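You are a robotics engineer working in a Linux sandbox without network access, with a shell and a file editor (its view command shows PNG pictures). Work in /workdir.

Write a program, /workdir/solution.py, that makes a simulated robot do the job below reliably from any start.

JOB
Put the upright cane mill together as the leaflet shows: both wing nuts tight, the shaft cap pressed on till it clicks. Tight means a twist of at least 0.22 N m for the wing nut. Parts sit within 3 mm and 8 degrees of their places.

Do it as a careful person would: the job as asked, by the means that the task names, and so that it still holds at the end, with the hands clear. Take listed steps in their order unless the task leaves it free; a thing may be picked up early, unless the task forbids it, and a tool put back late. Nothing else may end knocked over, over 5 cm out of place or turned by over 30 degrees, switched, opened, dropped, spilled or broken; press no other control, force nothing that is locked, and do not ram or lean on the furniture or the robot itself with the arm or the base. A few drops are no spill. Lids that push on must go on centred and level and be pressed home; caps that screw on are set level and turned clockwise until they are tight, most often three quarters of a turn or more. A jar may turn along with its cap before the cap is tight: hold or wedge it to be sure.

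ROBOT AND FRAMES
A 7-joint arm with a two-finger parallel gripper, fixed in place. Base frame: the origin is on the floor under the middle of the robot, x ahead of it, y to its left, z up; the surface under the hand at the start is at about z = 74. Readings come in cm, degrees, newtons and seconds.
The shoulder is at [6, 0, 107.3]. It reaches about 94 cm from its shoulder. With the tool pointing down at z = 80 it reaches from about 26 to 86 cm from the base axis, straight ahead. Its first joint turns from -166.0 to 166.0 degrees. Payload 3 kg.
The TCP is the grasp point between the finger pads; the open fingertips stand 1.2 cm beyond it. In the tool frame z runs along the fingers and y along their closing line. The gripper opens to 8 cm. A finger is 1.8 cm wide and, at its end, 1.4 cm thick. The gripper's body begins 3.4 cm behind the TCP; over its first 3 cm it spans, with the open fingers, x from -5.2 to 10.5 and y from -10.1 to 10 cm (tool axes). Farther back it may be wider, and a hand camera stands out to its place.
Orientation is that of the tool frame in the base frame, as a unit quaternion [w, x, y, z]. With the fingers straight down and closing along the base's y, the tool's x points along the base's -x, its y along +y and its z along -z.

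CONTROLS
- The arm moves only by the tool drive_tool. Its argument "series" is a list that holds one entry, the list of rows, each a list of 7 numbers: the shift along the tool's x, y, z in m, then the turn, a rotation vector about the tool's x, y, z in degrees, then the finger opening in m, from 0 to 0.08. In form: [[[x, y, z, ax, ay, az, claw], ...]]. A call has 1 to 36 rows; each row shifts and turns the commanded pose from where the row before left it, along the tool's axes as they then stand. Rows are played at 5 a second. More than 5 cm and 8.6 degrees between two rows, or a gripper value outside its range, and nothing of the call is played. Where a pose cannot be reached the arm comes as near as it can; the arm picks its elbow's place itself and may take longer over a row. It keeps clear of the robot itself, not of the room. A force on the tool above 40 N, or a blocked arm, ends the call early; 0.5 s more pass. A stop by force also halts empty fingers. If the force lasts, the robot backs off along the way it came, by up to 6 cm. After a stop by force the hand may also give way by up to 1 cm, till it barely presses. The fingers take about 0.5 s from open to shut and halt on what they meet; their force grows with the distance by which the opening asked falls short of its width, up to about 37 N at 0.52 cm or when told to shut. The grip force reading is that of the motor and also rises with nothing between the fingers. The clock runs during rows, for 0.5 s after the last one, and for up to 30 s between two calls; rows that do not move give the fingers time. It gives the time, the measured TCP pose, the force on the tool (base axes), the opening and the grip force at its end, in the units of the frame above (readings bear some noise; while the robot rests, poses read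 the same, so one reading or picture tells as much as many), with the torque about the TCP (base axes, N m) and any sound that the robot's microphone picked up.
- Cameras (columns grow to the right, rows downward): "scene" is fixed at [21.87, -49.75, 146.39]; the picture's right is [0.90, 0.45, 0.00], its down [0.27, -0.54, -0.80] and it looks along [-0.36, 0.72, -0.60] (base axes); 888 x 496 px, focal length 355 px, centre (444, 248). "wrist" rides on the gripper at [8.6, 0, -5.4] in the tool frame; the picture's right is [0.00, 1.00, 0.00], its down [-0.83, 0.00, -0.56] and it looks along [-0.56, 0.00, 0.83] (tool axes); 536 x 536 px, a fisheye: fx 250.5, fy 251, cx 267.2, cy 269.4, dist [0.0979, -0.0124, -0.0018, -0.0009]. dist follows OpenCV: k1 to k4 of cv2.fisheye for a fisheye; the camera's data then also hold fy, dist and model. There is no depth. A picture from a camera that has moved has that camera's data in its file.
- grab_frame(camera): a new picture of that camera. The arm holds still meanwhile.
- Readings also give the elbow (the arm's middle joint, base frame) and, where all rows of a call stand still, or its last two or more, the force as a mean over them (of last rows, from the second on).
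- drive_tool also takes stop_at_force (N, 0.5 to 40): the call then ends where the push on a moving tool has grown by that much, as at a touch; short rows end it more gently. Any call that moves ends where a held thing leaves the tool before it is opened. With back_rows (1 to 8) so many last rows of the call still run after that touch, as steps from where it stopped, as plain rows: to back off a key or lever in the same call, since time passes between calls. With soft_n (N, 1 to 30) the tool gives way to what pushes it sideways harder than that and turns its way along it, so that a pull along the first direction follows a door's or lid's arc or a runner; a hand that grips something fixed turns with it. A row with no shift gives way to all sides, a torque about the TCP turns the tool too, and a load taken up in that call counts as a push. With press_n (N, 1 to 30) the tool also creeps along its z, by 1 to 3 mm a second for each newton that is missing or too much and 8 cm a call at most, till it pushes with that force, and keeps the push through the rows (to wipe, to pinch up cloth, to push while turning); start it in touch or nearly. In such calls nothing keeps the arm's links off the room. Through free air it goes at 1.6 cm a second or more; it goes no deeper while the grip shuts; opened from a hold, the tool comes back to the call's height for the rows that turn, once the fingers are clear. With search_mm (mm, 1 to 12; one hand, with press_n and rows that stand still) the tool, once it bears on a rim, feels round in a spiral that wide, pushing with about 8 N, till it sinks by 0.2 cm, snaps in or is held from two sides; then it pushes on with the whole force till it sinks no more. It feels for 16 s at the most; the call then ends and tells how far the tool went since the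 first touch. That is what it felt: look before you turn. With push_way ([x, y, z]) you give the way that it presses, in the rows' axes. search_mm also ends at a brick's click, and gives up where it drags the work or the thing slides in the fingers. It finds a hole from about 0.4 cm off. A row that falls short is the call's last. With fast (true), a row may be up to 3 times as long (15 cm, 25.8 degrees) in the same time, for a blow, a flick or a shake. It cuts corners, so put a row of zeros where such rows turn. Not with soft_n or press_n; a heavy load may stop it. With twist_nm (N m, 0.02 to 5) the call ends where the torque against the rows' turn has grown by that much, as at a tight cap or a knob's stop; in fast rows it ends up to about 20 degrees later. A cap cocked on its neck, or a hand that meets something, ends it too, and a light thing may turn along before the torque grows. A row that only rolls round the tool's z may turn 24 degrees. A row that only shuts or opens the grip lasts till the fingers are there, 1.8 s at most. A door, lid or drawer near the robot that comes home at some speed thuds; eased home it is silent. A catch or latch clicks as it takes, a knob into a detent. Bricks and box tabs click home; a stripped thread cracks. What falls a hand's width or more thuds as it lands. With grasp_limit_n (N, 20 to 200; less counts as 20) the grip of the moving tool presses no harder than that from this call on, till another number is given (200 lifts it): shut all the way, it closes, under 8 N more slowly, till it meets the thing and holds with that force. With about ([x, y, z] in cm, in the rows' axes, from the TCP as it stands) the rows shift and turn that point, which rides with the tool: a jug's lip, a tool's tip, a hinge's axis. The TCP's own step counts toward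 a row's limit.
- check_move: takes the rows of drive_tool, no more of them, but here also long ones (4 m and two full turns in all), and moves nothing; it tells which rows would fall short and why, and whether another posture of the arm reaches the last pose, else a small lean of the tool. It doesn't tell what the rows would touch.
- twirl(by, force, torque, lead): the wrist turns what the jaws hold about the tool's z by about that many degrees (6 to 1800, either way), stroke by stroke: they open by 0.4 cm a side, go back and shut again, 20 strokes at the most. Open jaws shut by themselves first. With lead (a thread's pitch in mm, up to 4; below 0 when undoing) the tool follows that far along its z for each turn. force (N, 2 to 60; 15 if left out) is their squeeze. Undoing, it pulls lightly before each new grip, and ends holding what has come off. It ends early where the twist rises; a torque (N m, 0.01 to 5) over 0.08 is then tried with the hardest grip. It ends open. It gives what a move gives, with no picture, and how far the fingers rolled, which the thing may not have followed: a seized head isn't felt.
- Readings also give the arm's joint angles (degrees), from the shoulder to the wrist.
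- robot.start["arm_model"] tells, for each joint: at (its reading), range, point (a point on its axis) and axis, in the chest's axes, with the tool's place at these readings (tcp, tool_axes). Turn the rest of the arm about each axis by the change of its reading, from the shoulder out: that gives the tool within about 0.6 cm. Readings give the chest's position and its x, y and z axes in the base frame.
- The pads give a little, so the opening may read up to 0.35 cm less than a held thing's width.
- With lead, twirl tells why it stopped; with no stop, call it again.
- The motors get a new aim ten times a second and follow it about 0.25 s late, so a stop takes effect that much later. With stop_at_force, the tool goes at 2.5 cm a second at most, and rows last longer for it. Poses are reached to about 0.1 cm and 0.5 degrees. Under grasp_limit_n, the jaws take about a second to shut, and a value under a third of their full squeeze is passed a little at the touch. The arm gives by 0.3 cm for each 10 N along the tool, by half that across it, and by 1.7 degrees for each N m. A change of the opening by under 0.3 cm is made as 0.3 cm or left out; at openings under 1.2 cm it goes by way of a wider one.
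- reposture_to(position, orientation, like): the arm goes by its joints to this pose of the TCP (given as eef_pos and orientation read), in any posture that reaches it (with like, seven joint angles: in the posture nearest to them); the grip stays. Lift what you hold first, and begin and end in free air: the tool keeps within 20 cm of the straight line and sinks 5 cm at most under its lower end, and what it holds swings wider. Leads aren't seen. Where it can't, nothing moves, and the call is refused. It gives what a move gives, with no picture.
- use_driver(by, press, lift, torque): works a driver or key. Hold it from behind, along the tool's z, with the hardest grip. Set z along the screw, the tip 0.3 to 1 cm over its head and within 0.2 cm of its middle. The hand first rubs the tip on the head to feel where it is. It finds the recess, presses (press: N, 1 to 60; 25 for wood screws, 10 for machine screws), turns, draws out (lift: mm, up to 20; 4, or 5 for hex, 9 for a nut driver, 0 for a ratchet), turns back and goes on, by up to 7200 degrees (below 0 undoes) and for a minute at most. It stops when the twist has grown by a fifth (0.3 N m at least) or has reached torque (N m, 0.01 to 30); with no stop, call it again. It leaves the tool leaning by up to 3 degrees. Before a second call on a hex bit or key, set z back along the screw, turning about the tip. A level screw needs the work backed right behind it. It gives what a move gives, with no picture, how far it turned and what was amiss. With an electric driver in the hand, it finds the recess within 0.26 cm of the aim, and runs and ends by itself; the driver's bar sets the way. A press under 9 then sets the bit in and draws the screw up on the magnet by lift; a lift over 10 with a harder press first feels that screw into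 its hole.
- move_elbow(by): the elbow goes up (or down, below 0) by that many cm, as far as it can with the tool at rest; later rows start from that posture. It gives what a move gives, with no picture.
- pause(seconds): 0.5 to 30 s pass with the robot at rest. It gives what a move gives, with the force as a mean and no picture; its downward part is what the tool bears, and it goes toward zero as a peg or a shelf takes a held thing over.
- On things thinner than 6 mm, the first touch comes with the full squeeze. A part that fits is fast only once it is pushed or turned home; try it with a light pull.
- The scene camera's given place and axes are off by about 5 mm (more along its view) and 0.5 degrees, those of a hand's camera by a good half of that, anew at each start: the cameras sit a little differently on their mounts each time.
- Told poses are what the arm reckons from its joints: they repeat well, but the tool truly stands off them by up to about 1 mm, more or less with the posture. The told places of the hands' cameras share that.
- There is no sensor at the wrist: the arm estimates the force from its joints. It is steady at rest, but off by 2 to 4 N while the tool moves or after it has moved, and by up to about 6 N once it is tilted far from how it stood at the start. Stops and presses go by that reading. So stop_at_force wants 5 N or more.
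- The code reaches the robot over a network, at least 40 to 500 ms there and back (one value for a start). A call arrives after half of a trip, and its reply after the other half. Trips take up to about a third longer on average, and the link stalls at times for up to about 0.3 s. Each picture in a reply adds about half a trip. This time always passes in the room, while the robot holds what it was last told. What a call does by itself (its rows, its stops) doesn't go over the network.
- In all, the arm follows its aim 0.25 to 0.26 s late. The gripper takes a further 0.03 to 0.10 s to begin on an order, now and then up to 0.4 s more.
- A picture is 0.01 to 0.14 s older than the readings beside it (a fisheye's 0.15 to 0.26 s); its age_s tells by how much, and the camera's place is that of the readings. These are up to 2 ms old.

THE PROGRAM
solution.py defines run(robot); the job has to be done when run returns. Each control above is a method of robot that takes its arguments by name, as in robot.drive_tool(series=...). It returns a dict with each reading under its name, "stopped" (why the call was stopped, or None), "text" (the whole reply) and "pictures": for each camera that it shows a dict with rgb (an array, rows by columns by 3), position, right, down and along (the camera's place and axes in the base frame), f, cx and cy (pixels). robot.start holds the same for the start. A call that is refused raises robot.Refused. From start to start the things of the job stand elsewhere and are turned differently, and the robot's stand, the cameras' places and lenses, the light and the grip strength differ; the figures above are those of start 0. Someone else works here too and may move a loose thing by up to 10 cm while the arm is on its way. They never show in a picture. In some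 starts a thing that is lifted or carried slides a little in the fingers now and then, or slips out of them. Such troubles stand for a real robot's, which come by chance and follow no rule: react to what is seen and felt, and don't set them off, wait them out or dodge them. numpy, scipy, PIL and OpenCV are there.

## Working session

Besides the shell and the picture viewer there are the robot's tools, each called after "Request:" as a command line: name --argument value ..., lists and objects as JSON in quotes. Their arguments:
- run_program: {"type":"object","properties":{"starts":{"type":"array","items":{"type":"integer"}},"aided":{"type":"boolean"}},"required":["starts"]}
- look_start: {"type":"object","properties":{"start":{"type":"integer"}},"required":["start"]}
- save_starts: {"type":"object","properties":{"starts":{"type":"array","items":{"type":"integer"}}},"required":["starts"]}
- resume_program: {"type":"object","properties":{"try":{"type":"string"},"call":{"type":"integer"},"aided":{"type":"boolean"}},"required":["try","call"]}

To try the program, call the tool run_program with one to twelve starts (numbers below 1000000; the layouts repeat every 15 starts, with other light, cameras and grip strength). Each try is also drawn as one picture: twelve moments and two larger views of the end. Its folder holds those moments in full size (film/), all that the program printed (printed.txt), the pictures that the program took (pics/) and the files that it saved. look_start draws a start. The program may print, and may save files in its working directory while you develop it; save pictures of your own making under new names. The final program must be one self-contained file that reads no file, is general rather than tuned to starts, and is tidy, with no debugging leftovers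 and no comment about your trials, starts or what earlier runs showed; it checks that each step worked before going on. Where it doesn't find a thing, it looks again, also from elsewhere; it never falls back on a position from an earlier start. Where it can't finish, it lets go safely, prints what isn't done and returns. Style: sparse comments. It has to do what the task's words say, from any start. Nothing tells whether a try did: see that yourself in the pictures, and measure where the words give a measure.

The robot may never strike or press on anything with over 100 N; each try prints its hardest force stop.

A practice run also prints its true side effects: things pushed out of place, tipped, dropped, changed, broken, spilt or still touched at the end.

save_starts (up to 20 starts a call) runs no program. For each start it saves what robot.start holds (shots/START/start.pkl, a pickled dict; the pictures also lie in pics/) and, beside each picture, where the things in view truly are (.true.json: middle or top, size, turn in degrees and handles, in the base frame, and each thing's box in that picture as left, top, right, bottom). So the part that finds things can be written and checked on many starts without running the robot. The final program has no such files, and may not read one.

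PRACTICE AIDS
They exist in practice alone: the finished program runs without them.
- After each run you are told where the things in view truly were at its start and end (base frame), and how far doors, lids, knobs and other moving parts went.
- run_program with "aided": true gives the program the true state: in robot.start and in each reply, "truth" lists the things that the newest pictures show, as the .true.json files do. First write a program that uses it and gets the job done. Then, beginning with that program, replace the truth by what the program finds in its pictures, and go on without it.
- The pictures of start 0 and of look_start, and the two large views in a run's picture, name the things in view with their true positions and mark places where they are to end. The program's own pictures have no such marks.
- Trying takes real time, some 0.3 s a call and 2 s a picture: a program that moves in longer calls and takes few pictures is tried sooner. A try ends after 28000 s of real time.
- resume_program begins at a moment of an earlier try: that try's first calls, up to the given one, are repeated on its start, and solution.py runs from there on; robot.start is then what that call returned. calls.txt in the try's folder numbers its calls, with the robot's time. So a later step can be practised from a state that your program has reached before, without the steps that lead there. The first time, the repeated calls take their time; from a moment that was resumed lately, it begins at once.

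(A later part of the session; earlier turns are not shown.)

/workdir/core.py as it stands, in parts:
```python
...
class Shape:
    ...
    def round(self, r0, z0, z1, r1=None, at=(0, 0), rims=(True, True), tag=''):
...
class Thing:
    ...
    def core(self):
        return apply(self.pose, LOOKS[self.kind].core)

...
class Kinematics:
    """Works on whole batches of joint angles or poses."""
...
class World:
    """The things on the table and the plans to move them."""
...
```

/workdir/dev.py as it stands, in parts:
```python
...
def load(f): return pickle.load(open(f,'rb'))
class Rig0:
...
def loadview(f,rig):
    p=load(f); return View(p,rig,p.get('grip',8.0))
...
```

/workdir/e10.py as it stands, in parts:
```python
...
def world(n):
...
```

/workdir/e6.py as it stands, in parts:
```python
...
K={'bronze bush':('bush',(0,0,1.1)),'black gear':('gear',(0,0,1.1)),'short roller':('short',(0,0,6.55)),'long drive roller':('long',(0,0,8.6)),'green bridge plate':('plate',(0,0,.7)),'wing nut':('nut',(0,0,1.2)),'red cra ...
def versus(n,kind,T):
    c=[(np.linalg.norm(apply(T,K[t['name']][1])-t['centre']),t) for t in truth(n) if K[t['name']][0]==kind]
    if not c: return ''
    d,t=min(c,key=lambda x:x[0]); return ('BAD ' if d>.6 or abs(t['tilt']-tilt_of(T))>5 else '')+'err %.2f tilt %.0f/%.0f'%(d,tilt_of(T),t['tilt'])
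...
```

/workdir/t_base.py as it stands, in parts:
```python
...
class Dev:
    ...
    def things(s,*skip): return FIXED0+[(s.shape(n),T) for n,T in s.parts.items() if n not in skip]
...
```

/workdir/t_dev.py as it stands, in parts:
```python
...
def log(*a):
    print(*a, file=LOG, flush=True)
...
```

```bash
cd /workdir && cat src/f_plan.py src/g_grasps.py src/h_world.py src/j_look.py
```

```text
# ---------------------------------------------------------------- planning

LINK_RADIUS = 8.0


class Solids:
    """Distances from many points to several convex bodies at once."""

    def __init__(self, shape):
        self.planes = np.vstack([np.c_[s.normals, s.offsets] for s in shape.solids]).astype(np.float32)
        self.ends = np.cumsum([0] + [len(s.offsets) for s in shape.solids])
        self.corners = np.vstack([s.corners for s in shape.solids])

    def distance(self, points):
        if not len(points):
            return np.inf
        d = self.planes[:, :3] @ points.T.astype(np.float32) + self.planes[:, 3:]
        return float(min(d[a:b].max(0).min() for a, b in zip(self.ends, self.ends[1:])))


HAND_SOLIDS, FINGER_SOLIDS = Solids(HAND), Solids(FINGER)


class Obstacles:
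    def __init__(self, things, table):
        self.table = table
        self.points = np.vstack([np.zeros((0, 3))] + [apply(T, shape.points) for shape, T in things])

    def near(self, T, radius=38.0):
        out = Obstacles([], self.table)
        out.points = self.points[np.linalg.norm(self.points[:, :2] - T[:2, 3], axis=1) < radius]
        return out

    def room(self, tool, opening):
        """Clearances of the hand's body and of the fingers; the fingertips may come near the table."""
        local = apply(inv(tool), self.points)
        local = local[(np.abs(local - [2.5, 0, -12]) < [12, 15, 18]).all(1)]
        body = min(HAND_SOLIDS.distance(local), apply(tool, HAND_SOLIDS.corners)[:, 2].min() - self.table)
        local[:, 1] = np.abs(local[:, 1]) - opening / 2
        fingers = FINGER_SOLIDS.distance(local[(np.abs(local - [0, 1, -1]) < [4, 5, 6]).all(1)])
        tips = min(apply(T, FINGER_SOLIDS.corners)[:, 2].min() for T in finger_poses(tool, opening)) - self.table
        return body, fingers if tips > 0.25 else min(fingers, 3 * tips - 0.1)

    def room_for_links(self, centres):
        room = centres[:, 2].min() - self.table
        if len(self.points):
            room = min(room, np.linalg.norm(self.points[::3, None] - centres, axis=2).min())
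        return room - LINK_RADIUS

    def room_for_part(self, shape, T):
        local = apply(inv(T), self.points)
        low, high = shape.points.min(0) - 3, shape.points.max(0) + 3
        local = local[((local > low) & (local < high)).all(1)]
        room = apply(T, shape.points)[:, 2].min() - self.table
        return min(room, shape.distance(local).min()) if len(local) else room


def tightness(body, fingers):
    if body < 0.25 or fingers < 0.08:
        return np.inf
    return 3 * max(0.0, 1 - body / 1.5) ** 2 + 1.5 * max(0.0, 1 - fingers / 0.6) ** 2


class Stances:
    """Rates tool poses that are come at from straight above; equal poses are rated once."""

    def __init__(self, kin, obstacles, poses, openings, spare=0.0):
        self.kin, self.obstacles, self.spare = kin, obstacles, spare
        keys = np.c_[np.round(np.reshape(poses, (len(poses), -1)), 2) + 0.0, openings]
        _, first, self.index = np.unique(keys, axis=0, return_index=True, return_inverse=True)
        self.poses, self.openings = np.array(poses)[first], np.array(openings)[first]
        self.angles, self.bounds = kin.solve(self.poses)
        self.rated = np.zeros(len(first), bool)

    @property
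    def costs(self):
        """Exact for the rated poses, at most that for the others."""
        return self.bounds[self.index]

    def joints(self, i):
        return self.angles[self.index[i]]

    def rate(self, i):
        """Tells whether there was anything new to work out."""
        k = self.index[i]
        if self.rated[k]:
            return False
        self.rated[k] = True
        near = self.obstacles.near(self.poses[k])
        room = np.array([near.room_for_links(self.kin.links(self.angles[k])), np.inf])
        for height in (0, 1.5, 3, 5, 8, 12, 17):
            if np.isfinite(tightness(*room)):
                room = np.minimum(room, np.subtract(near.room(raised(self.poses[k], height), self.openings[k]), self.spare))
        self.bounds[k] += tightness(*room)
        return True


def cheapest(costs, *legs):
    """The index of the cheapest choice and its cost; a leg is (stances, the stance of each choice)."""
    while True:
        total = costs + sum(stances.costs[which] for stances, which in legs)
        i = int(np.argmin(total))
        if not np.isfinite(total[i]) or not any(stances.rate(which[i]) for stances, which in legs):
            return i, total[i]


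def ladder(kin, T, joints, top):
    """Poses and joints straight up from T, drawn in toward the shoulder where the reach runs out."""
    inward = unit((kin.shoulder - T[:3, 3]) * [1, 1, 0])
    rises, pulls = np.arange(3.0, max(top - T[2, 3], 4), 3.0), (0, 0.7, 1.5, 3, 5, 8, 12)
    poses = [shift(UP * rise + inward * pull) @ T for rise in rises for pull in pulls]
    angles, strain = kin.inverse(poses, joints)
    rungs, least = [(T, joints)], 0
    for k in range(len(rises)):
        fine = [i for i in range(least, len(pulls)) if np.isfinite(strain[k * len(pulls) + i])]
        if not fine:
            break
        least = fine[0]
        rungs.append((poses[k * len(pulls) + least], angles[k * len(pulls) + least]))
    return rungs


def route(kin, obstacles, start, goal, opening, load=None, margin=2.5):
    """Tool poses that lead up, across and down again; start and goal are (pose, joints)."""
    up, down = (ladder(kin, *end, obstacles.table + 56) for end in (start, goal))
    best = (-np.inf, None)
    for height in np.arange(max(start[0][2, 3], goal[0][2, 3]), obstacles.table + 58, 3.0):
        a, b = ([rung for rung in rungs if rung[0][2, 3] < height + 1.5] for rungs in (up, down))
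        count = int(max(gap(a[-1][0], b[-1][0]) / 2.5, np.abs(a[-1][1] - b[-1][1]).max() / 6)) + 2
        joints = np.linspace(a[-1][1], b[-1][1], count)
        across = kin.forward(joints)[0]
        room = np.inf
        for T, q in zip(across, joints):
            near = obstacles.near(T)
            room = min(room, *near.room(T, opening), near.room_for_links(kin.links(q)) + 1.5)
            if load:
                room = min(room, near.room_for_part(load[0], T @ load[1]))
            if room <= best[0]:
                break
        if room > best[0]:
            best = (room, [rung[0] for rung in a] + list(across[1:-1]) + [rung[0] for rung in b[::-1]])
        if room >= margin:
            break
    if best[0] < 0.5:
        raise Trouble('no free way for the hand')
    return best[1]


# ---------------------------------------------------------------- ways to hold the parts

Grasp = collections.namedtuple('Grasp', 'tool width opening cost')
PAD = 0.91
RELEASE = 0.7
PITCHES = (0, 10, 20, 30, 40, -10, -20, -30, -40)


def hold(at, pitch=0.0, turn=0.0):
    """A tool pose in a part's frame with the pads' middle at that point; a pitch over 0 lowers the camera's side."""
    return shift(at) @ rz(turn) @ ry(-pitch) @ TOOL_DOWN @ shift(0, 0, -0.3)


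def pad_drop(pitch):
    return PAD * (abs(np.cos(np.radians(pitch))) + abs(np.sin(np.radians(pitch))))


def pitch_cost(pitch):
    return abs(pitch) / 25


def grasps_above(floor, width, turns, pitches=PITCHES, at=(0, 0), play=1.2, cost=0.0):
    """Grasps whose pads stay above the height floor."""
    return [Grasp(hold([*at, floor + pad_drop(pitch)], pitch, turn), width, min(8.0, width + play), cost + pitch_cost(pitch))
            for pitch in pitches for turn in turns]


ROUND, FLATS = np.arange(0, 360, 15), np.arange(30, 360, 60)


def wing_grasps(T):
    """Grasps across the wing tips of a nut that lies on them; the pads reach down to the table."""
    grasps, tip = [], apply(T, [0, 0, 1.78])
    floor = apply(T, SHAPES['nut'].points)[:, 2].min()
    for pitch, turn in ((-38, 0), (-45, 0), (-31, 0), (30, 180), (0, 0), (0, 180), (-20, 0), (20, 180), (20, 0), (-20, 180)):
        tool = hold([0, 0, 0], pitch, heading(T[:3, 2]) + turn)
        corner = apply(tool, [0.92 * np.sign(pitch), 0, 1.22])
        tool = shift([*tip[:2], floor + 0.12] - corner) @ tool
        grasps.append(Grasp(inv(T) @ tool, 4.3, 5.6, 0.3 * (pitch != -38)))
    return grasps


def drum_grasps(T):
    """Grasps across the drum of a roller that does not stand."""
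    turn = heading(T[2, :3]) + 180
    return [Grasp(hold([0, 0, z], side * pitch, turn + 90 * (1 - side)), 4.86, play, abs(z - 5.6) / 3 + pitch / 100 + (7.5 - play) / 2)
            for side in (1, -1) for pitch in range(54, 91, 6) for z in (5.0, 5.8, 6.6) for play in (7.5, 6.0)]


def grasps_for(thing):
    kind = thing.kind
    if kind == 'bush':
        return grasps_above(1.55, 2.96, ROUND)
    if kind == 'gear':
        return grasps_above(1.35, 2.6, np.arange(0, 360, 30))
    if kind == 'cap':
        return grasps_above(0.35, 2.25, ROUND)
    if kind == 'plate':
        return [grasp for x in (0, 1, 2, 3.2, -1, -2, -3.2)
                for grasp in grasps_above(0.15, 4.64, (0, 180), at=(x, 0), cost=abs(x) / 2)]
    if kind == 'crank':
        return grasps_above(2.0, 1.75, (0, 180), at=(6.5, 0), play=2.0)
    if kind == 'nut':
        return wing_grasps(thing.pose) if tilt_of(thing.pose) > 45 else grasps_above(0.9, 4.3, (90, 270))
    if tilt_of(thing.pose) > 40:
        return drum_grasps(thing.pose)
    return grasps_above(8.75, 1.55, FLATS, play=2.0) if kind == 'short' else grasps_above(12.85, 1.1, FLATS, play=2.4)


# ---------------------------------------------------------------- the work place

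Seat = collections.namedtuple('Seat', 'kind x z turns entry')
Move = collections.namedtuple('Move', 'thing grasp goal from_joints to_joints cost')
SIDES, MESH = (-PITCH, PITCH), 60 / TEETH
STEPS = [[Seat('bush', x, 4.2, ROUND, 1.4) for x in (0, *SIDES)],
         [Seat('long', 0, 4.4, range(0, 360, 60), 2.0)],
         [Seat('short', x, 4.4, np.arange(MESH, 360, 60), 2.0) for x in SIDES],
         [Seat('gear', 0, 12.4, (0, 180), 9.4)] + [Seat('gear', x, 12.4, (MESH + 60, MESH + 240), 5.3) for x in SIDES],
         [Seat('plate', 0, POST_Z, (0, 180), 6.9)],
         [Seat('bush', 0, POST_Z, ROUND, 6.9)] + [Seat('bush', x, POST_Z, ROUND, 2.8) for x in SIDES],
         [Seat('nut', x, 17.0, ROUND, 0.9) for x in (POST_X, -POST_X)],
         [Seat('crank', 0, 17.0, (0,), 4.7)],
         [Seat('cap', 0, 20.45, ROUND, 1.2)]]
GROUPS = [['leaflet'], ['rack'], ['crank'], ['plate'], ['gear'] * 3, ['bush'] * 6, ['cap'], ['long', 'short', 'short'], ['nut'] * 2]
FIXTURES = ('frame', 'leaflet', 'rack')


@functools.lru_cache(None)
def padded(kind):
    """A standing roller topples at a touch, so the hand keeps clear of a stouter shape."""
    shape = Shape(grain=0.5)
    for solid in SHAPES[kind].solids:
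        shape.body(solid.corners + 0.4 * unit(solid.corners * [1, 1, 0]))
    return shape


class World:
    """The things on the table and the plans to move them."""

    def __init__(self, kin):
        self.kin, self.things = kin, []
        self.cells = self.on_table = None

    @property
    def frame(self):
        return self.things[0].pose

    def loose(self, kind=None):
        return [thing for thing in self.things if not thing.seated and thing.kind not in FIXTURES and kind in (None, thing.kind)]

    def shapes(self, *without):
        return [(thing.shape, thing.pose) for thing in self.things if thing not in without]

    def obstacles(self, *without):
        return Obstacles([(padded(thing.kind) if thing.kind in ROLLERS and not thing.seated else thing.shape, thing.pose)
                          for thing in self.things if thing not in without], TABLE)

    def seat_poses(self, seat):
        return [(self.frame @ shift(seat.x, 0, seat.z) @ rz(turn), 0.0) for turn in seat.turns]

    def spare_poses(self, thing):
        """Roomy places on the table, with the part as it lies best."""
        taken = np.vstack([apply(T, shape.points) for shape, T in self.shapes(thing)])
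        inner = ndimage.distance_transform_edt(np.pad(self.on_table, 1))[1:-1, 1:-1] * CELL > 8
        spots = self.cells[::5, ::5][inner[::5, ::5]]
        reach = np.linalg.norm((spots - self.kin.shoulder)[:, :2], axis=1)
        room = cKDTree(taken[:, :2]).query(spots[:, :2])[0]
        costs = np.maximum(0, 13 - room) / 4 + np.maximum(0, np.abs(reach - 58) - 8) / 8 + np.linalg.norm(spots - thing.core, axis=1) / 60
        costs[room < np.hypot(*thing.shape.points[:, :2].T).max() + 2.5] = np.inf
        rest, poses = resting(thing.kind, LOOKS[thing.kind].tilts[0][0]), []
        while len(poses) < 6 * 12 and np.isfinite(costs.min()):
            k = costs.argmin()
            poses += [(shift(spots[k]) @ rz(turn) @ rest, costs[k]) for turn in range(0, 360, 30)]
            costs[np.linalg.norm(spots - spots[k], axis=1) < 8] = np.inf
        return poses

    def plan(self, thing, goals, without=()):
        """The cheapest way to take a thing to one of the (pose, cost) goals, or None."""
        own, grasps, costs = Obstacles([(thing.shape, np.eye(4))], -np.inf), [], []
        for grasp in grasps_for(thing):
            if (thing.pose @ grasp.tool)[2, 2] < -0.55 and (goals[0][0] @ grasp.tool)[2, 2] < 0:
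                room = min(own.room(shift(T[2, :3] * height) @ grasp.tool, 8)[0]
                           for T in (thing.pose, goals[0][0]) for height in (0, 3, 6))
                if np.isfinite(tightness(room + 0.5, np.inf)):
                    grasps.append(grasp)
                    costs.append(grasp.cost + tightness(room + 0.5, np.inf))
        if not grasps:
            return None
        obstacles = self.obstacles(thing, *without)
        which, where = np.indices((len(grasps), len(goals))).reshape(2, -1)
        picks = Stances(self.kin, obstacles, [thing.pose @ grasp.tool for grasp in grasps], [grasp.opening for grasp in grasps])
        places = Stances(self.kin, obstacles, [goals[k][0] @ grasps[g].tool for g, k in zip(which, where)],
                         [grasps[g].width + RELEASE for g in which])
        i, cost = cheapest(np.array(costs)[which] + np.array([cost for _, cost in goals])[where],
                           (picks, which), (places, np.arange(len(which))))
        if np.isfinite(cost):
            return Move(thing, grasps[which[i]], goals[where[i]][0], picks.joints(which[i]), places.joints(i), cost)


# ---------------------------------------------------------------- looking round

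def green_bearing(view, shoulder):
    """The bearing of the dark green parts as seen from the shoulder, or None."""
    red, green, blue = cv2.GaussianBlur(view.rgb, (0, 0), 1).transpose(2, 0, 1) + 4.0
    mask = ndimage.binary_opening((green > 1.4 * red) & (green > 1.12 * blue) & (green < 130), iterations=2)
    points = view.on_level(np.argwhere(mask)[:, ::-1], TABLE + 3) - shoulder
    points = points[np.hypot(points[:, 0], points[:, 1]) < 85]
    return heading(np.median(points, 0)) if len(points) > 300 else None


class Surveyor:
    """Moves the hand through free air and keeps the picture of the work place up to date."""

    def __init__(self, robot, arm):
        self.robot, self.arm, self.kin = robot, arm, arm.kin
        self.world = World(self.kin)
        self.held = self.grip = self.bearing = self.tone = None

    def travel(self, T, joints=None, claw=None):
        arm = self.arm
        joints = (self.kin.solve(T[None]) if joints is None else self.kin.inverse([T], joints))[0][0]
        load = self.held and (self.held.shape, self.grip)
        path = route(self.kin, self.world.obstacles(self.held), (arm.tool, arm.joints), (T, joints),
                     max(arm.opening, claw or 0), load)
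        if not arm.follow(path, claw=claw):
            raise Trouble(f'stopped on the way: {arm.stopped}')
        if gap(arm.tool, T) > 1.0 or np.linalg.norm(rotvec(inv(T) @ arm.tool)) > 5:
            raise Trouble('the arm fell short of its goal')

    def look_from(self, offset, reach, height=34.0):
        bearing = self.bearing + offset
        self.travel(shift(*self.kin.shoulder[:2], TABLE + height) @ rz(bearing) @ shift(reach, 0, 0) @ TOOL_DOWN, claw=8)
        return self.arm.look()

    def sweep(self):
        stations = [(offset, 68 if offset % 30 == 0 else 50) for offset in range(-45, 46, 15)]
        if wrap(heading(self.arm.tool[:3, 3] - self.kin.shoulder) - self.bearing) > 0:
            stations.reverse()
        return [self.look_from(*station) for station in stations]

    def find_bearing(self):
        pictures = self.robot.start['pictures']
        for view in (View(pictures['wrist'], self.arm), View(pictures['scene'])):
            found = green_bearing(view, self.kin.shoulder)
            if found is not None:
                return found
        self.bearing = heading(self.arm.tool[:3, 3] - self.kin.shoulder)
        for offset in (0, 50, -50):
            found = green_bearing(self.look_from(offset, 50), self.kin.shoulder)
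            if found is not None:
                return found
        raise Trouble('the mill is not in sight')

    def inspect(self, point, count=2):
        """Close pictures of a point from different sides."""
        poses = np.array([shift(*point[:2], TABLE + height) @ rz(yaw) @ shift(-back, 0, 0) @ ry(-pitch) @ TOOL_DOWN
                          for yaw in range(0, 360, 30) for back, pitch in ((0, 0), (7, 0), (13, 15))
                          for height in (max(point[2] - TABLE + 10, 15), 21, 27)])
        stances = Stances(self.kin, self.world.obstacles(), poses, np.full(len(poses), 8.0), spare=2.0)
        eyes = (poses @ self.arm.mount)[:, :3, 3]
        targets = point + ring(1.0, 6, 0.5)
        hidden = [np.any([shape.hides(apply(inv(T), targets), apply(inv(T), eye)) for shape, T in self.world.shapes()
                          if 0 < shape.distance(apply(inv(T), point[None]))[0] - 0.3 < 20] or [targets[:, 0] > np.inf], 0).mean()
                  for eye in eyes]
        costs, views = np.linalg.norm(eyes - point, axis=1) / 8 + 3 * np.array(hidden), []
        for _ in range(count):
            turning = np.abs(stances.angles[stances.index] - self.arm.joints).max(1) / 150
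            i, cost = cheapest(costs + turning, (stances, np.arange(len(poses))))
            if np.isfinite(cost):
                self.travel(poses[i], stances.joints(i), claw=8)
                views.append(self.arm.look())
                costs += 3 * ramp(unit(eyes - point) @ unit(eyes[i] - point), 0.6, 1)
        return views

    def scan(self, views, without=(), around=None, radius=15.0):
        cells, allowed = self.world.cells, self.world.on_table
        if around is not None:
            near = np.linalg.norm((cells - around)[..., :2], axis=-1) < radius
            box = ndimage.find_objects(near.astype(int))[0] if near.any() else np.s_[:, :]
            cells, allowed = cells[box], (allowed & near)[box]
        scan = Scan(views, self.tone, cells, allowed)
        for thing in self.world.things:
            if thing not in without and (around is None or thing.shape.distance(apply(inv(thing.pose), around)) < radius + 15):
                scan.add(thing.kind, thing.pose)
        return scan

    def take_stock(self):
        world, arm = self.world, self.arm
        self.bearing = self.find_bearing()
        views = self.sweep()
        arm.average_mount()
        self.tone = table_tone(views)
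        grid = np.mgrid[18:98:CELL, -75:75:CELL, 0:1].transpose(1, 2, 3, 0)[:, :, 0]
        world.cells = apply(shift(*self.kin.shoulder[:2], TABLE) @ rz(self.bearing), grid)
        world.on_table = np.linalg.norm(grid, axis=-1) < 95
        top = self.scan(views).table_outline()
        world.on_table = Solid(np.vstack([top - 9 * UP, top + 9 * UP])).distance(world.cells) < 0
        world.things = self.scan(views).search(['frame'])
        if not world.things:
            raise Trouble('the frame of the mill is not in sight')
        fitted = [[FRAME, world.frame]]
        calibrate(arm, views, fitted, fingers=False)
        calibrate(arm, views, fitted, reaches=(5, 4, 3, 2, 1.5, 1.5))
        world.things[0].pose = fitted[0][1]
        scan = self.scan(views)
        for kinds in GROUPS:
            world.things += scan.search(kinds, RACK_Z if kinds == ['crank'] else 0.0)
        inspected = []
        for kinds in sorted(GROUPS, key=lambda kinds: kinds[0] not in ROLLERS):
            self.make_sure(kinds, views, inspected)

    def make_sure(self, kinds, views, inspected):
        """Looks closer at doubtful finds, and from elsewhere for missing ones."""
        world = self.world
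        elsewhere = [world.frame @ [x, y, 1.0, 1] for x, y in ((-6, 9), (6, -9), (6, 9), (-6, -9), (-25, 0), (25, 0))]
        for _ in range(4):
            group = [thing for thing in world.things if thing.kind in kinds and not thing.seated]
            doubts = [thing.core for thing in group if not thing.sure
                      and all(np.linalg.norm(thing.core - point) > 3 for point in inspected)]
            if not doubts and len(group) == len(kinds):
                return
            for point in doubts or [elsewhere.pop(0)[:3] for _ in range(min(2, len(elsewhere)))]:
                views += self.inspect(point, 3 if kinds[0] in ROLLERS else 2)
                inspected.append(point)
            world.things = [thing for thing in world.things if thing not in group]
            world.things += self.scan(views).search(kinds, RACK_Z if kinds == ['crank'] else 0.0)
```

```bash
cd /workdir && cat t_dev.py t10.py t_skill.py t_base.py t8.py
```

```text
# ---- dev harness
import pickle, time
np.set_printoptions(precision=2, suppress=True, linewidth=200)
LOG = open('log.txt', 'w')
def log(*a):
    print(*a, file=LOG, flush=True)
class DevArm(Arm):
    n = 0
    def look(s):
        picture = s.robot.grab_frame(camera='wrist')['pictures']['wrist']
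        s.mounts.append(inv(s.tool) @ camera_pose(picture))
        d = dict(picture); d['grip'] = s.opening; d['mount'] = s.mount; d['told_mount'] = s.told_mount; s.n += 1
        pickle.dump(d, open('v%03d.pkl' % s.n, 'wb'))
        v = View(picture, s, s.opening); v.n = s.n
        return v
def dump(job, name):
    w = job.world
    pickle.dump(dict(things=[(t.kind, t.pose, t.score, t.seated) for t in w.things], cells=w.cells.astype(np.float32), on_table=w.on_table,
                     mount=job.arm.mount, told_mount=job.arm.told_mount, tone=job.tone, bearing=job.bearing), open(name + '.pkl', 'wb'))
def run(robot):
    j=Surveyor(robot,DevArm(robot,robot.start)); t0=time.process_time()
    j.take_stock()
    for t in j.world.loose():
        near=min(o.shape.distance(apply(inv(o.pose),apply(t.pose,t.shape.points))).min() for o in j.world.things if o is not t)
        if near<1.4 and t.kind!='crank' and t.sure: log('extra',t.kind,j.arm.n+1); j.inspect(t.core,2)
    dump(j,'world')
    for t in j.world.things: log(t.kind,t.core,'%.0f %.0f %.2f'%(yaw_of(t.pose),tilt_of(t.pose),t.score))
    print(j.arm.n,'pictures',len(j.world.things),'things cpu %.0f'%(time.process_time()-t0))
def plan(d,name,goals,grasps=None):
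    """goals: [(pose,cost)]"""
    T=d.parts[name]; kind=name[:-1]; grasps=grasps or top_grasps(kind); ob=d.obst(name)
    picks=Stances(d.kin,ob,[T@g.tool for g in grasps],[g.opening for g in grasps])
    gi,ki=np.indices((len(grasps),len(goals))).reshape(2,-1)
    places=Stances(d.kin,ob,[goals[k][0]@grasps[g].tool for g,k in zip(gi,ki)],[grasps[g].width+0.7 for g in gi])
    own=Obstacles([(SHAPES[kind],np.eye(4))],-99)
    base=np.array([g.cost+tightness(own.room(g.tool,8)[0]+0.5,9) for g in grasps])[gi]+np.array([c for _,c in goals])[ki]
    i,cost=cheapest(base,(picks,gi),(places,np.arange(len(gi))))
    g=grasps[gi[i]]; G=goals[ki[i]][0]
    L=inv(F0)@G@g.tool
    print(name,'cost %.2f'%cost,'tilt %.0f'%(180-tilt_of(g.tool)),'at',g.tool[:3,3],'cam dir in frame %.0f'%heading(L[:3,0]),'room',np.round(ob.room(G@g.tool,g.width+.7),2),picks.joints(gi[i]).round(),places.joints(i).round())
    if not np.isfinite(cost): raise Trouble('no plan')
    return g,G,picks.joints(gi[i]),places.joints(i)
def spins(T,turns,cost=0): return [(T@rz(t),cost) for t in turns]
ROUNDK=('bush','cap')
def pick(d,name,g,q):
    a=d.arm; S=d.shape(name); T=d.parts[name]; kind=name[:-1]
    fr=SLIDE if kind in ROUNDK else FLAT
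    top=apply(T,S.points)[:,2].max()
    G=T@g.tool; up=max(4,top+2.5-G[2,3])
    d.travel(raised(G,up),q,claw=g.opening)
    v=a.look(name+'_h0'); T1,sh=fit(S,T,[v],fr,reaches=(8,5,3,2,1.5),blockers=d.things(name)[:1])
    G=T1@g.tool; a.line(raised(G,up),2); a.line(raised(G,1.2),2,rest=1)
    v2=a.look(name+'_h1'); T2,sh2=fit(S,T1,[v,v2],fr)
    print(' fit',(T1-T)[:3,3],'%.1f %.2f'%(wrap(yaw_of(T1)-yaw_of(T)),sh),(T2-T)[:3,3],'%.1f %.2f'%(wrap(yaw_of(T2)-yaw_of(T)),sh2))
    G=T2@g.tool; a.settle(raised(G,1.2),0.05); a.line(G,1,stop_at_force=8); f0=a.force.copy()
    a.grip(0); a.say(' grip'); H=inv(a.tool)@T2; H[1,3]=inv(g.tool)[1,3]
    a.line(raised(a.tool,4),2,rest=1); a.say(' up')
    del d.parts[name]; d.load=(S,H)
    return H
def inhand(d,S,H,v,kind,blockers=()):
    a=d.arm
    N,sh=fit(S,v.tool@H,[v],(0.4,0.1,0.3,0.05,0.5,0.3 if kind not in ROUNDK else 0.001),axes=v.tool,pivot=inv(H)[:3,3],blockers=blockers)
    H2=inv(v.tool)@N; print(' in hand',H2[:3,3]-H[:3,3],rotvec(H2@inv(H)),'%.2f'%sh)
    return H2
def place(d,name,H,goal,q,entry,g,force=8,release=True,extra=0.1):
    a=d.arm; S=d.shape(name); kind=name[:-1]
    T=raised(goal,entry+1.5)@inv(H)
    d.travel(T,q); a.settle(T,0.1); a.line(a.tool,rest=0)
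    v=a.look(name+'_p0')
    others=[(d.shape(n),P) for n,P in d.parts.items() if flat_gap(P,F0)<13 and P[2,3]>76]
    H=inhand(d,S,H,v,kind)
    F,sh=fit(FRAME,F0,[v],(0.4,0.4,0.2,0,0,0.03),blockers=[(S,v.tool@H)]+others); goal2=F@inv(F0)@goal
    print(' frame',goal2[:3,3]-goal[:3,3],'%.2f'%sh)
    T=goal2@inv(H)
    a.line(raised(T,entry+0.3),1); a.settle(raised(T,entry+0.3)); a.say(' above'); print('   off',(a.tool@H)[:3,3]-goal2[:3,3])
    a.line(raised(T,-extra),0.5,stop_at_force=force); a.say(' down'); print('   off',(a.tool@H)[:3,3]-goal2[:3,3], a.text[a.text.find('sound'):][:80] if 'sound' in a.text else '')
    a.look(name+'_p1')
    if release:
        a.grip(g.width+0.7); a.say(' open'); a.line(raised(a.tool,entry+2),2,rest=1); a.look(name+'_p2')
        d.parts[name]=goal; d.load=None
    return H,goal2
SEAT={'bush0':(0,4.2),'bush1':(-5.1,4.2),'bush2':(5.1,4.2),'long0':(0,4.4),'short0':(-5.1,4.4),'short1':(5.1,4.4),'gear0':(0,12.4),'gear1':(-5.1,12.4),'gear2':(5.1,12.4),'plate0':(0,14.8),
 'bush3':(0,14.8),'bush4':(-5.1,14.8),'bush5':(5.1,14.8),'nut0':(11.5,16.2),'nut1':(-11.5,16.2),'crank0':(0,17.0),'cap0':(0,20.4)}
def seat(n): return F0@shift(SEAT[n][0],0,SEAT[n][1])
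def done(d,upto):
    for n in SEAT:
        if n==upto: break
        d.parts[n]=seat(n)
def step(d,name,turns,entry,**k):
    g,goal,q0,q1=plan(d,name,spins(seat(name),turns))
    H=pick(d,name,g,q0)
    return place(d,name,H,goal,q1,entry,g,**k)


# ---- dev harness
import pickle, base64, zlib, time
np.set_printoptions(precision=2, suppress=True, linewidth=200)
START0 = pickle.loads(zlib.decompress(base64.b64decode('@START0@')))
def P(x,y,z,yaw=0): return shift(x,y,z)@rz(yaw)
F0=P(40.97,53.66,74,-45.05)
def leaf0():
    s=Shape(0.5,1.0); s.body(np.vstack([cuboid((-21.5,21.5),(0,0.6),(0,)),cuboid((-21.5,21.5),(13.5,14),(29,)),cuboid((-21.5,21.5),(14,),(0,))])); return s
def rack0():
    s=Shape(0.5,1.0); s.body(cuboid((-12,12),(-8.5,8.5),(0,2.6))); return s
def nut0(x,y,yaw): return shift(x,y,74.7)@rz(yaw)@rx(117)@shift(0,0,-1.2)
PARTS0={**{f'bush{i}':P(x,y,74) for i,(x,y) in enumerate([(50,19.4),(54.4,37.8),(47.4,36.8),(63.4,36.5),(39.3,23.9),(61.7,48.5)])},
 'gear0':P(53.7,26,74,-114),'gear1':P(69,23,74,20),'gear2':P(79.6,32.8,74,66),'short0':P(8,56.7,74,-68),'short1':P(31.1,82.5,74,-112),'long0':P(6.5,85,74,-46),
 'plate0':P(35,37.8,74,-46),'crank0':P(5.055,71.378,76.6,-45.3),'nut0':nut0(58.9,18,-138),'nut1':nut0(46.5,64.8,-139),'cap0':P(66.9,7.7,74)}
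FIXED0=[(FRAME,F0),(leaf0(),P(57.15,66.75,74,-41)),(rack0(),P(9,68,74,-45))]
class DevArm(Arm):
    n=0
    def look(s,tag=None):
        picture = s.robot.grab_frame(camera='wrist')['pictures']['wrist']
        d=dict(picture); d['grip']=s.opening; s.n+=1
        pickle.dump(d,open(f'{tag or "v%03d"%s.n}.pkl','wb'))
        return View(picture, s, s.opening)
    def say(s,tag=''):
        print(tag,'p',s.tool[:3,3],'tilt %.1f'%(180-tilt_of(s.tool)),'F',s.force,'M',s.torque,'w',s.opening,'|',s.stopped or '')
class Dev:
    def __init__(s,robot):
        s.robot=robot; s.arm=a=DevArm(robot,START0); a.read(robot.start); a.claw=a.opening
        a.told_mount=shift(8.62,0,-5.415)@ry(-34.2)@rz(90)
        a.mount=shift(0.04,-0.19,-0.06)@spin(np.array([0.04,-0.2,-0.13]),a.told_mount[:3,3])@a.told_mount
        s.kin=a.kin; s.parts=dict(PARTS0); s.load=None
    def shape(s,name): return SHAPES[name[:-1]]
    def things(s,*skip): return FIXED0+[(s.shape(n),T) for n,T in s.parts.items() if n not in skip]
    def obst(s,*skip): return Obstacles(s.things(*skip),74.0)
    def travel(s,T,q=None,claw=None,skip=()):
        a=s.arm
        if q is None: q=s.kin.inverse([T])[0][0]
        else: q=s.kin.inverse([T],q)[0][0]
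        path=route(s.kin,s.obst(*skip),(a.tool,a.joints),(T,q),max(a.opening,claw or 0),s.load)
        ok=a.follow(path,claw=claw)
        if not ok or gap(a.tool,T)>0.5: a.say('TRAVEL'); print(a.text[:600], q)
        return ok
def run(robot):
    d=Dev(robot); a=d.arm; done(d,'nut1')
    known=('t:','eef','orient','contact','mean','torque','grip_w','finger','joint','elbow','chest')
    def snd(): return [l[:90] for l in a.text.split('\n') if not l.startswith(known)]
    a.grip(5); a.line(raised(a.tool,6))
    step(d,'crank0',(0,),4.7,force=15)
    g,goal,q0,q1=plan(d,'cap0',spins(seat('cap0'),ROUND))
    H=pick(d,'cap0',g,q0)
    H,goal=place(d,'cap0',H,raised(goal,0.9),q1,0.4,g,release=False,force=10)
    for k in range(12):
        a.line(raised(a.tool,-0.15),0.5); print('%.2f'%((a.tool@H)[2,3]-74),a.force,a.opening,snd())
    a.look('c0'); a.grip(4); a.line(raised(a.tool,3),rest=1); a.look('c1')
```

```bash
cd /workdir && cat dev.py sv.py e6.py e10.py both.sh vis.py; ls runs; ls runs/026_start2; cat runs/025_start3/log.txt
```

```text
from core import *
import pickle, glob, json
from vis import save, gam
np.set_printoptions(precision=3,suppress=True,linewidth=200)
def load(f): return pickle.load(open(f,'rb'))
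class Rig0:
    def __init__(s):
        s.told_mount=shift(8.62,0,-5.415)@ry(-34.2)@rz(90); s.mount=s.told_mount.copy()
def loadview(f,rig):
    p=load(f); return View(p,rig,p.get('grip',8.0))
def overlay(view,items,size=400,centre=None,half=None,g=.6,blockers=()):
    pts=[view.project(visible_edges(s,T,view,blockers)[0]) for s,T in items]; pts=np.vstack(pts) if pts else np.zeros((0,2))
    if centre is None:
        if not len(pts): return np.zeros((size,size,3),np.uint8)
        lo,hi=pts.min(0),pts.max(0); c=(lo+hi)/2; half=half or (hi-lo).max()/2+8
    else: c=np.array(centre) if len(centre)==2 else view.project(np.array(centre))
    k=size/2/half
    M=np.array([[k,0,size/2-k*c[0]],[0,k,size/2-k*c[1]]])
    im=cv2.warpAffine(gam(view.rgb,g),M,(size,size),flags=cv2.INTER_CUBIC)
    for p in pts@M[:,:2].T+M[:,2]: cv2.circle(im,(int(p[0]*16),int(p[1]*16)),12,(255,0,255),-1,cv2.LINE_AA,4)
    return im
def tagfit(shape,obs,reach=3,centre=False,blockers=()):
    """obs: list of (view,T)"""
    acc={}
    for v,T in obs:
        P,Tn,tags=visible_edges(shape,T,v,blockers)
        if not len(P): continue
        m,g,w=match_edges(v,P,Tn,reach)
        Pl=apply(inv(T),P); tl=Tn@T[:3,:3]; gl=g@T[:3,:3]; eye=apply(inv(T),v.eye)
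        for t in set(tags):
            k=tags==t
            if t.endswith('wall') or t.endswith('side'):
                o=unit(np.cross(Pl[k]-eye,tl[k]))
                at=[c[0] for c in shape.cones if c[5]+' wall'==t]; at=at[0] if at else np.zeros(3)
                o*=np.sign(((Pl[k]-at)*o*[1,1,0]).sum(1))[:,None]
            else: o=unit(np.cross(tl[k],UP))
            acc.setdefault(t,[]).append((np.c_[(gl[k]*o).sum(1),gl[k][:,2],gl[k][:,:2]*centre],m[k],w[k]))
    for t in sorted(acc):
        A,m,w=(np.concatenate(c) for c in zip(*acc[t])); x=np.zeros(4)
        if t.endswith('wall') or t.endswith('side'): A[:,1]=0
        for _ in range(15):
            ww=w/(1+((m-A@x)/.5)**2); x=np.linalg.solve((A.T*ww)@A+np.eye(4)*5,(A.T*ww)@m)
        print(f'{t:16s} n={len(m):4d} dr={x[0]:+.3f} dz={x[1]:+.3f}'+(f' dx={x[2]:+.3f} dy={x[3]:+.3f}' if centre else '')+f' share {np.mean(w*np.exp(-(m-A@x)**2)):.2f} w {w.mean():.2f}')
def mounterr(rig):
    return np.r_[rig.mount[:3,3]-rig.told_mount[:3,3],rotvec(rig.mount@inv(rig.told_mount))]
def rig0():
    rig=Rig0(); rig.mount=shift(0.04,-0.19,-0.06)@spin(np.array([0.04,-0.2,-0.13]),rig.told_mount[:3,3])@rig.told_mount; return rig
def crops(run,tags,c=(267,350),half=100,size=400,cols=3,g=.8,out='v/a.png'):
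    d=glob.glob(f'runs/{run:03d}_*')[0]; ims=[]
    for t in tags:
        im=load(f'{d}/{t}.pkl')['rgb']; k=size/2/half
        im=cv2.warpAffine(gam(im,g),np.array([[k,0,size/2-k*c[0]],[0,k,size/2-k*c[1]]]),(size,size),flags=cv2.INTER_CUBIC)
        cv2.putText(im,t,(4,16),0,.55,(255,255,0),1); ims.append(im)
    save(out,ims,cols)
from dev import *
TAGS=['s-44','s-22','s0','s22','s44','c0','c1','c2']
def sdir(n): return (glob.glob(f'runs/024_start{n}')+glob.glob(f'runs/023_start{n}'))[0]
def sviews(n,rig=None,tags=TAGS):
    rig=rig or Rig0(); return rig,[loadview(f'{sdir(n)}/{t}.pkl',rig) for t in tags]
def truth(n):
    seen={}
    for c in ('scene','wrist'):
        for t in json.load(open(f'shots/{n}/pics/000_{c}.true.json'))['things']: seen[(t['name'],tuple(t['centre']))]=t
    return list(seen.values())
from sv import *
import sys,time
K={'bronze bush':('bush',(0,0,1.1)),'black gear':('gear',(0,0,1.1)),'short roller':('short',(0,0,6.55)),'long drive roller':('long',(0,0,8.6)),'green bridge plate':('plate',(0,0,.7)),'wing nut':('nut',(0,0,1.2)),'red crank':('crank',(7.3,0,4.8))}
def versus(n,kind,T):
    c=[(np.linalg.norm(apply(T,K[t['name']][1])-t['centre']),t) for t in truth(n) if K[t['name']][0]==kind]
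    if not c: return ''
    d,t=min(c,key=lambda x:x[0]); return ('BAD ' if d>.6 or abs(t['tilt']-tilt_of(T))>5 else '')+'err %.2f tilt %.0f/%.0f'%(d,tilt_of(T),t['tilt'])
if __name__=='__main__':
  for n in map(int,sys.argv[1:]):
    t0=time.time()
    rig,vs=sviews(n); tone=table_tone(vs)
    c=np.mean([v.eye for v in vs[:5]],0); az=heading(c-[6,0,0])
    xs,ys=np.arange(-75,75,CELL),np.arange(18,98,CELL)
    cells=apply(shift(6,0,74)@rz(az-90),np.stack(np.broadcast_arrays(xs[None],ys[:,None],0.),-1))
    sc=Scan(vs,tone,cells,np.hypot(cells[...,0]-6,cells[...,1])<95)
    out=sc.table_outline(); sc.allowed=Solid(np.vstack([out-UP*9,out+UP*9])).distance(cells)<0
    F=sc.search(['frame'])[0]
    th=[[FRAME,F.pose]]; sh=calibrate(rig,vs,th,False); sh=calibrate(rig,vs,th,True,(5,4,3,2,1.5,1.5)); F.pose=th[0][1]
    sc=Scan(vs,tone,cells,sc.allowed); sc.add('frame',F.pose); found=[F]; low=[]
    for kinds,floor in ((['leaflet'],0),(['rack'],0),(['crank'],2.6),(['plate'],0),(['gear']*3,0),(['bush']*6,0),(['cap'],0),(['long','short','short'],0),(['nut']*2,0)):
        th=sc.search(kinds,floor); found+=th; low.append(kinds[0][:2]+' %.2f'%min([t.score for t in th]+[9]))
        if len(th)<len(kinds): print(n,'missing',kinds[0])
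        for t in th:
            if 'BAD' in versus(n,t.kind,t.pose): print(n,t.kind,t.core.round(1),'s %.2f'%t.score,versus(n,t.kind,t.pose))
    print(n,'t %.0f'%(time.time()-t0),*low); pickle.dump(([(t.kind,t.pose) for t in found],rig.mount,out),open(f'v/found{n}.pkl','wb'))
from sv import *
from e6 import K
import sys,time
def world(n):
    w=World(Kinematics(load(f'shots/{n}/start.pkl'))); found,mount,out=load(f'v/found{n}.pkl')
    w.things=[Thing(k,T) for k,T in found]
    az=heading(w.frame[:3,3]-[6,0,0]); xs,ys=np.arange(-75,75,CELL),np.arange(18,98,CELL)
    w.cells=apply(shift(6,0,74)@rz(az-90),np.stack(np.broadcast_arrays(xs[None],ys[:,None],0.),-1))
    w.on_table=Solid(np.vstack([out-UP*9,out+UP*9])).distance(w.cells)<0
    nuts=[t for t in truth(n) if 'nut' in t['name']]
    for t,u in zip(w.loose('nut'),nuts): t.pose=shift(*u['centre'][:2],74)@rz(u['yaw'])@resting('nut',117)
    return w
def desc(w,m):
    A=m.thing.pose@m.grasp.tool; B=m.goal@m.grasp.tool
    return '%.1f(%.0f>%.0f)'%(m.cost,180-tilt_of(A),180-tilt_of(B))
if __name__=='__main__':
  for n in map(int,sys.argv[1:]):
    w=world(n); t0=time.time(); log=[]
    for step in STEPS:
        for seat in step:
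            ms=[m for m in (w.plan(t,w.seat_poses(seat)) for t in w.loose(seat.kind)) if m]
            if not ms or min(m.cost for m in ms)>6:
                log.append('['+(desc(w,min(ms,key=lambda m:m.cost)) if ms else 'none'))
                fs=[m for m in (w.plan(t,w.spare_poses(t)) for t in w.loose(seat.kind)) if m]
                if fs:
                    m=min(fs,key=lambda m:m.cost); log.append('fetch '+desc(w,m)+']'); m.thing.pose=m.goal
                    ms=[m for m in [w.plan(m.thing,w.seat_poses(seat))] if m]
                else: log.append('NOFETCH]')
            if not ms: t=w.loose(seat.kind)[0]; t.pose=w.seat_poses(seat)[0][0]; t.seated=True; log.append(seat.kind[:2]+' FAIL'); continue
            m=min(ms,key=lambda m:m.cost); m.thing.pose=m.goal; m.thing.seated=True; log.append(seat.kind[:2]+desc(w,m))
    print(n,'t%.0f'%(time.time()-t0),*log,flush=True)
#!/bin/bash
export OMP_NUM_THREADS=1 OPENBLAS_NUM_THREADS=1
(python3 $1 0 1 2 3 4 5 6 > /tmp/a.txt 2>&1 & python3 $1 7 8 9 10 11 12 13 14 > /tmp/b.txt 2>&1; wait); cat /tmp/a.txt /tmp/b.txt
import numpy as np, cv2, pickle
def load(f): return pickle.load(open(f,'rb'))
def proj(pic,P):
    P=np.asarray(P,float); M=np.array([pic['right'],pic['down'],pic['along']])
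    c=(P-pic['position'])@M.T
    if pic.get('model')!='fisheye':
        return np.stack([pic['cx']+pic['f']*c[...,0]/c[...,2],pic['cy']+pic['f']*c[...,1]/c[...,2]],-1)
    r=np.hypot(c[...,0],c[...,1])+1e-12; th=np.arctan2(r,c[...,2]); k=pic['dist']; t2=th*th
    d=th*(1+t2*(k[0]+t2*(k[1]+t2*(k[2]+t2*k[3]))))
    return np.stack([pic['cx']+pic['f']*d*c[...,0]/r,pic['cy']+pic['fy']*d*c[...,1]/r],-1)
def ray(pic,uv):
    uv=np.asarray(uv,float); M=np.array([pic['right'],pic['down'],pic['along']])
    x=(uv[...,0]-pic['cx'])/pic['f']; y=(uv[...,1]-pic['cy'])/pic.get('fy',pic['f'])
    if pic.get('model')!='fisheye':
        c=np.stack([x,y,np.ones_like(x)],-1); c/=np.linalg.norm(c,axis=-1,keepdims=True); return c@M
    d=np.hypot(x,y)+1e-12; th=d.copy(); k=pic['dist']
    for _ in range(12):
        t2=th*th; th=d/(1+t2*(k[0]+t2*(k[1]+t2*(k[2]+t2*k[3]))))
    return np.stack([np.sin(th)*x/d,np.sin(th)*y/d,np.cos(th)],-1)@M
def plane(pic,c,u,v,w,h,s):
    a=(np.arange(int(w*s))+.5)/s-w/2; b=(np.arange(int(h*s))+.5)/s-h/2
    P=np.array(c)+a[None,:,None]*np.array(u)+b[:,None,None]*np.array(v)
    m=proj(pic,P).astype(np.float32)
    return cv2.remap(np.ascontiguousarray(pic['rgb']),m[...,0],m[...,1],cv2.INTER_CUBIC)
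def facing(pic,c,w,h,s):
    d=np.array(c)-pic['position']; d/=np.linalg.norm(d)
    u=np.cross(d,[0,0,1.]); u/=np.linalg.norm(u); v=np.cross(d,u)
    return plane(pic,c,u,v,w,h,s)
def upright(pic,c,w,h,s):
    d=np.array(c)-pic['position']; u=np.cross(d,[0,0,1.]); u/=np.linalg.norm(u)
    return plane(pic,c,u,[0,0,-1.],w,h,s)
def top(pic,c,w,h,s,yaw=0):
    a=np.radians(yaw); return plane(pic,c,[np.cos(a),np.sin(a),0],[np.sin(a),-np.cos(a),0],w,h,s)
def grid(im,s,step=1,x0=None,y0=None):
    im=im.copy(); H,W=im.shape[:2]; o=im.copy()
    x0=W/2 if x0 is None else x0; y0=H/2 if y0 is None else y0
    for k in range(-100,100):
        x=int(round(x0+k*step*s-.5)); y=int(round(y0+k*step*s-.5)); col=(255,0,0) if k==0 else (0,200,255)
        if 0<=x<W: o[:,x]=col
        if 0<=y<H: o[y,:]=col
    return cv2.addWeighted(im,.65,o,.35,0)
def gam(im,g=.6): return (255*(im/255.)**g).astype(np.uint8)
def save(f,ims,cols=None):
    if not isinstance(ims,list): ims=[ims]
    cols=cols or len(ims); H=max(i.shape[0] for i in ims); W=max(i.shape[1] for i in ims)
    rows=-(-len(ims)//cols); M=np.zeros((rows*H,cols*W,3),np.uint8)
    for k,i in enumerate(ims):
        if i.ndim==2: i=np.dstack([i]*3)
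        M[k//cols*H:k//cols*H+i.shape[0],k%cols*W:k%cols*W+i.shape[1]]=i
    cv2.imwrite(f,M[...,::-1])
002_start1
003_start0
004_start0
005_start0
006_start0
007_start0
008_start0
009_start0
010_start0
011_start0
012_start0
013_start0
014_start0
015_start0
016_start0
017_start0
018_start0
019_start0
020_start0
021_start0
022_start0
023_start0
023_start1
023_start2
023_start3
023_start4
023_start5
023_start6
023_start7
024_start10
024_start11
024_start12
024_start13
024_start14
024_start3
024_start8
024_start9
025_start13
025_start3
026_start10
026_start14
026_start2
026_start7
026_start8
calls.txt
film
film.png
log.txt
pics
printed.txt
solution.py
v001.pkl
v002.pkl
v003.pkl
v004.pkl
v005.pkl
v006.pkl
v007.pkl
v008.pkl
v009.pkl
v010.pkl
v011.pkl
v012.pkl
world.pkl
frame [40.95 39.42 77.  ] -45 0 1.07
leaflet [70.77 55.54 79.  ] -45 0 1.33
rack [14.87 55.74 76.6 ] -45 0 1.36
crank [ 9.57 52.5  79.5 ] -45 0 1.46
plate [26.14 27.25 74.7 ] 132 0 1.41
gear [74.9  12.07 75.1 ] -150 0 1.29
gear [70.96 -1.39 75.1 ] 177 0 1.27
gear [65.92 32.98 75.1 ] -29 0 1.27
bush [43.72 18.49 75.34] 159 0 1.50
bush [48.58 44.05 75.34] 86 0 1.49
bush [49.84  0.69 75.34] 59 0 1.45
bush [50.66  9.57 75.34] 102 0 1.44
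bush [67.01 17.42 75.34] 89 0 1.42
bush [58.99 12.03 75.34] 104 0 1.42
cap [37.76 14.97 74.97] 74 0 1.15
short [47.99 54.18 78.9 ] 136 0 1.26
short [33.24 59.03 78.9 ] 106 0 1.21
long [26.11 48.28 78.83] 99 18 0.97
nut [62.    1.01 74.7 ] 71 117 1.28
nut [76.62 29.58 74.7 ] 117 117 1.23
```

```bash
cd /workdir && cat > e12.py <<'EOF'
from sv import *
from e6 import K, versus
def rworld(d):
    W=load(f'{d}/world.pkl'); n=int(d.split('start')[1].split('/')[0])
    w=World(Kinematics(load(f'shots/{n%15}/start.pkl'))); w.things=[]
    for k,T,s,seated in W['things']:
        t=Thing(k,T,s); t.seated=seated; w.things.append(t)
    w.cells,w.on_table=W['cells'].astype(float),W['on_table']
    rig=Rig0(); rig.mount,rig.told_mount=W['mount'],W['told_mount']
    return n,w,rig,W
def rviews(d,rig): 
    vs=[loadview(f,rig) for f in sorted(glob.glob(f'{d}/v*.pkl'))]
    for i,v in enumerate(vs): v.n=i+1
    return vs
if __name__=='__main__':
  for d in sorted(glob.glob('runs/025*')+glob.glob('runs/026*')):
    n,w,rig,W=rworld(d)
    print(n,len(glob.glob(d+'/v*.pkl')),[l.strip() for l in open(d+'/log.txt') if l.startswith('extra')])
    for t in w.things:
        s=versus(n,t.kind,t.pose) if t.kind in [k[0] for k in K.values()] else ''
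        if s and (float(s.split('err ')[1].split()[0])>0.25 or 'BAD' in s) or not t.sure: print('   ',t.kind,t.core.round(1),'%.2f'%t.score,s)
EOF
python3 e12.py; python3 -c "
import json;print(json.load(open('/workdir/shots/3/pics/000_wrist.true.json')))" | head -c 1500
```

```text
13 10 []
    long [75.2 16.2 77.5] 1.24 err 0.42 tilt 62/59
3 20 []
    short [48.  54.2 78.9] 1.26 err 0.11 tilt 0/0
    short [33.2 59.  78.9] 1.21 err 0.08 tilt 0/0
    long [26.1 48.3 78.8] 0.97 BAD err 0.97 tilt 18/14
    nut [62.   1.  74.7] 1.28 err 0.02 tilt 117/117
    nut [76.6 29.6 74.7] 1.23 err 0.12 tilt 117/117
10 22 ['extra plate 21']
    frame [44.4 42.9 77. ] 1.05 
    gear [68.  13.1 75.1] 1.32 err 0.29 tilt 0/0
    gear [79.8 36.3 75.1] 1.23 err 0.33 tilt 0/0
    bush [60.5  9.1 75.3] 1.54 err 0.28 tilt 0/0
    bush [60.4 46.7 75.3] 1.45 err 0.34 tilt 0/0
    short [29.5 72.2 78.9] 1.28 err 0.08 tilt 0/0
    long [19.8 42.  78.9] 1.22 err 0.10 tilt 0/0
    short [25.9 75.9 76.4] 1.07 err 0.20 tilt 90/90
    nut [75.1  9.9 74.7] 1.25 err 0.11 tilt 117/117
14 22 ['extra plate 21']
    frame [41.  46.9 77. ] 1.02 
    crank [ 9.3 60.  79.5] 1.50 err 0.43 tilt 0/0
    gear [61.2 47.  75.1] 1.37 err 0.28 tilt 0/0
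    gear [85.7 28.9 75.1] 1.24 err 0.33 tilt 0/0
    bush [76.9 25.6 75.3] 1.46 err 0.27 tilt 0/0
    short [27.3 81.9 78.9] 1.20 err 0.34 tilt 0/0
    long [28.9 56.6 79. ] 1.05 BAD err 0.73 tilt 14/13
    short [28.  41.3 78.9] 1.04 err 0.26 tilt 0/0
    nut [70.3 20.  74.7] 1.15 err 0.14 tilt 117/117
    nut [49.2 59.1 74.7] 1.08 err 0.25 tilt 117/117
2 12 ['extra bush 11']
    frame [ 60.8 -33.8  77. ] 0.94 
    long [63.8 -0.4 78.9] 1.36 BAD err 36.72 tilt 0/90
    short [ 79.1 -29.3  76.5] 1.20 BAD err 8.67 tilt 89/0
7 20 ['extra bush 17', 'extra bush 19']
    gear [ 69.6 -14.8  75.1] 1.48 err 0.26 tilt 0/0
    short [66.5 50.8 76.4] 1.33 err 0.15 tilt 90/90
    short [47.3 18.5 78.9] 1.28 err 0.08 tilt 0/0
8 12 []
    frame [62.  13.9 77. ] 1.01 
    long [39.7 19.  78.9] 1.26 err 0.13 tilt 0/0
    nut [68.8 10.1 74.7] 1.18 err 0.11 tilt 117/117
{'time_s': 0.0, 'things': [{'name': 'bronze bush', 'centre': [43.8, 18.6, 75.1], 'size': [3.0, 3.0, 2.2], 'yaw': 163.0, 'tilt': 0, 'foot_top_z': [74.0, 76.2], 'box': [130, 272, 143, 285]}, {'name': 'bronze bush', 'centre': [50.8, 9.7, 75.1], 'size': [3.0, 3.0, 2.2], 'yaw': -57.0, 'tilt': 0, 'foot_top_z': [74.0, 76.2], 'box': [109, 292, 122, 306]}, {'name': 'bronze bush', 'centre': [50.0, 0.8, 75.1], 'size': [3.0, 3.0, 2.2], 'yaw': 18.0, 'tilt': 0, 'foot_top_z': [74.0, 76.2], 'box': [82, 289, 94, 302]}, {'name': 'bronze bush', 'centre': [48.6, 44.2, 75.1], 'size': [3.0, 3.0, 2.2], 'yaw': -47.0, 'tilt': 0, 'foot_top_z': [74.0, 76.2], 'box': [236, 289, 249, 302]}, {'name': 'bronze bush', 'centre': [67.1, 17.5, 75.1], 'size': [3.0, 3.0, 2.2], 'yaw': 12.0, 'tilt': 0, 'foot_top_z': [74.0, 76.2], 'box': [152, 335, 163, 342]}, {'name': 'bronze bush', 'centre': [59.1, 12.1, 75.1], 'size': [3.0, 3.0, 2.2], 'yaw': 156.0, 'tilt': 0, 'foot_top_z':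 [74.0, 76.2], 'box': [127, 316, 139, 327]}, {'name': 'short roller', 'centre': [47.9, 54.2, 80.5], 'size': [4.9, 4.9, 13.1], 'yaw': 1.0, 'tilt': 0, 'foot_top_z': [74.0, 87.1], 'box': [274, 287, 298, 332]}, {'name': 'black gear', 'centre': [71.1, -1.3, 75.1], 'size': [5.7, 5.6, 2.2], 'yaw': 125.0, 'tilt': 0, 'foot_top_z': [74.0, 76.2], 'box': [101, 336, 120, 351]}, {'name': 'long drive roller', 'centre': [27.5, 47.7, 82.7], 'size': [4.9, 4.9, 17.2], 'yaw': -168.0, 'tilt': 14, 'foot_top_z': [73.5, 91.9], 'box': [237, 194, 274, 261]}, {'name': 'bla
```

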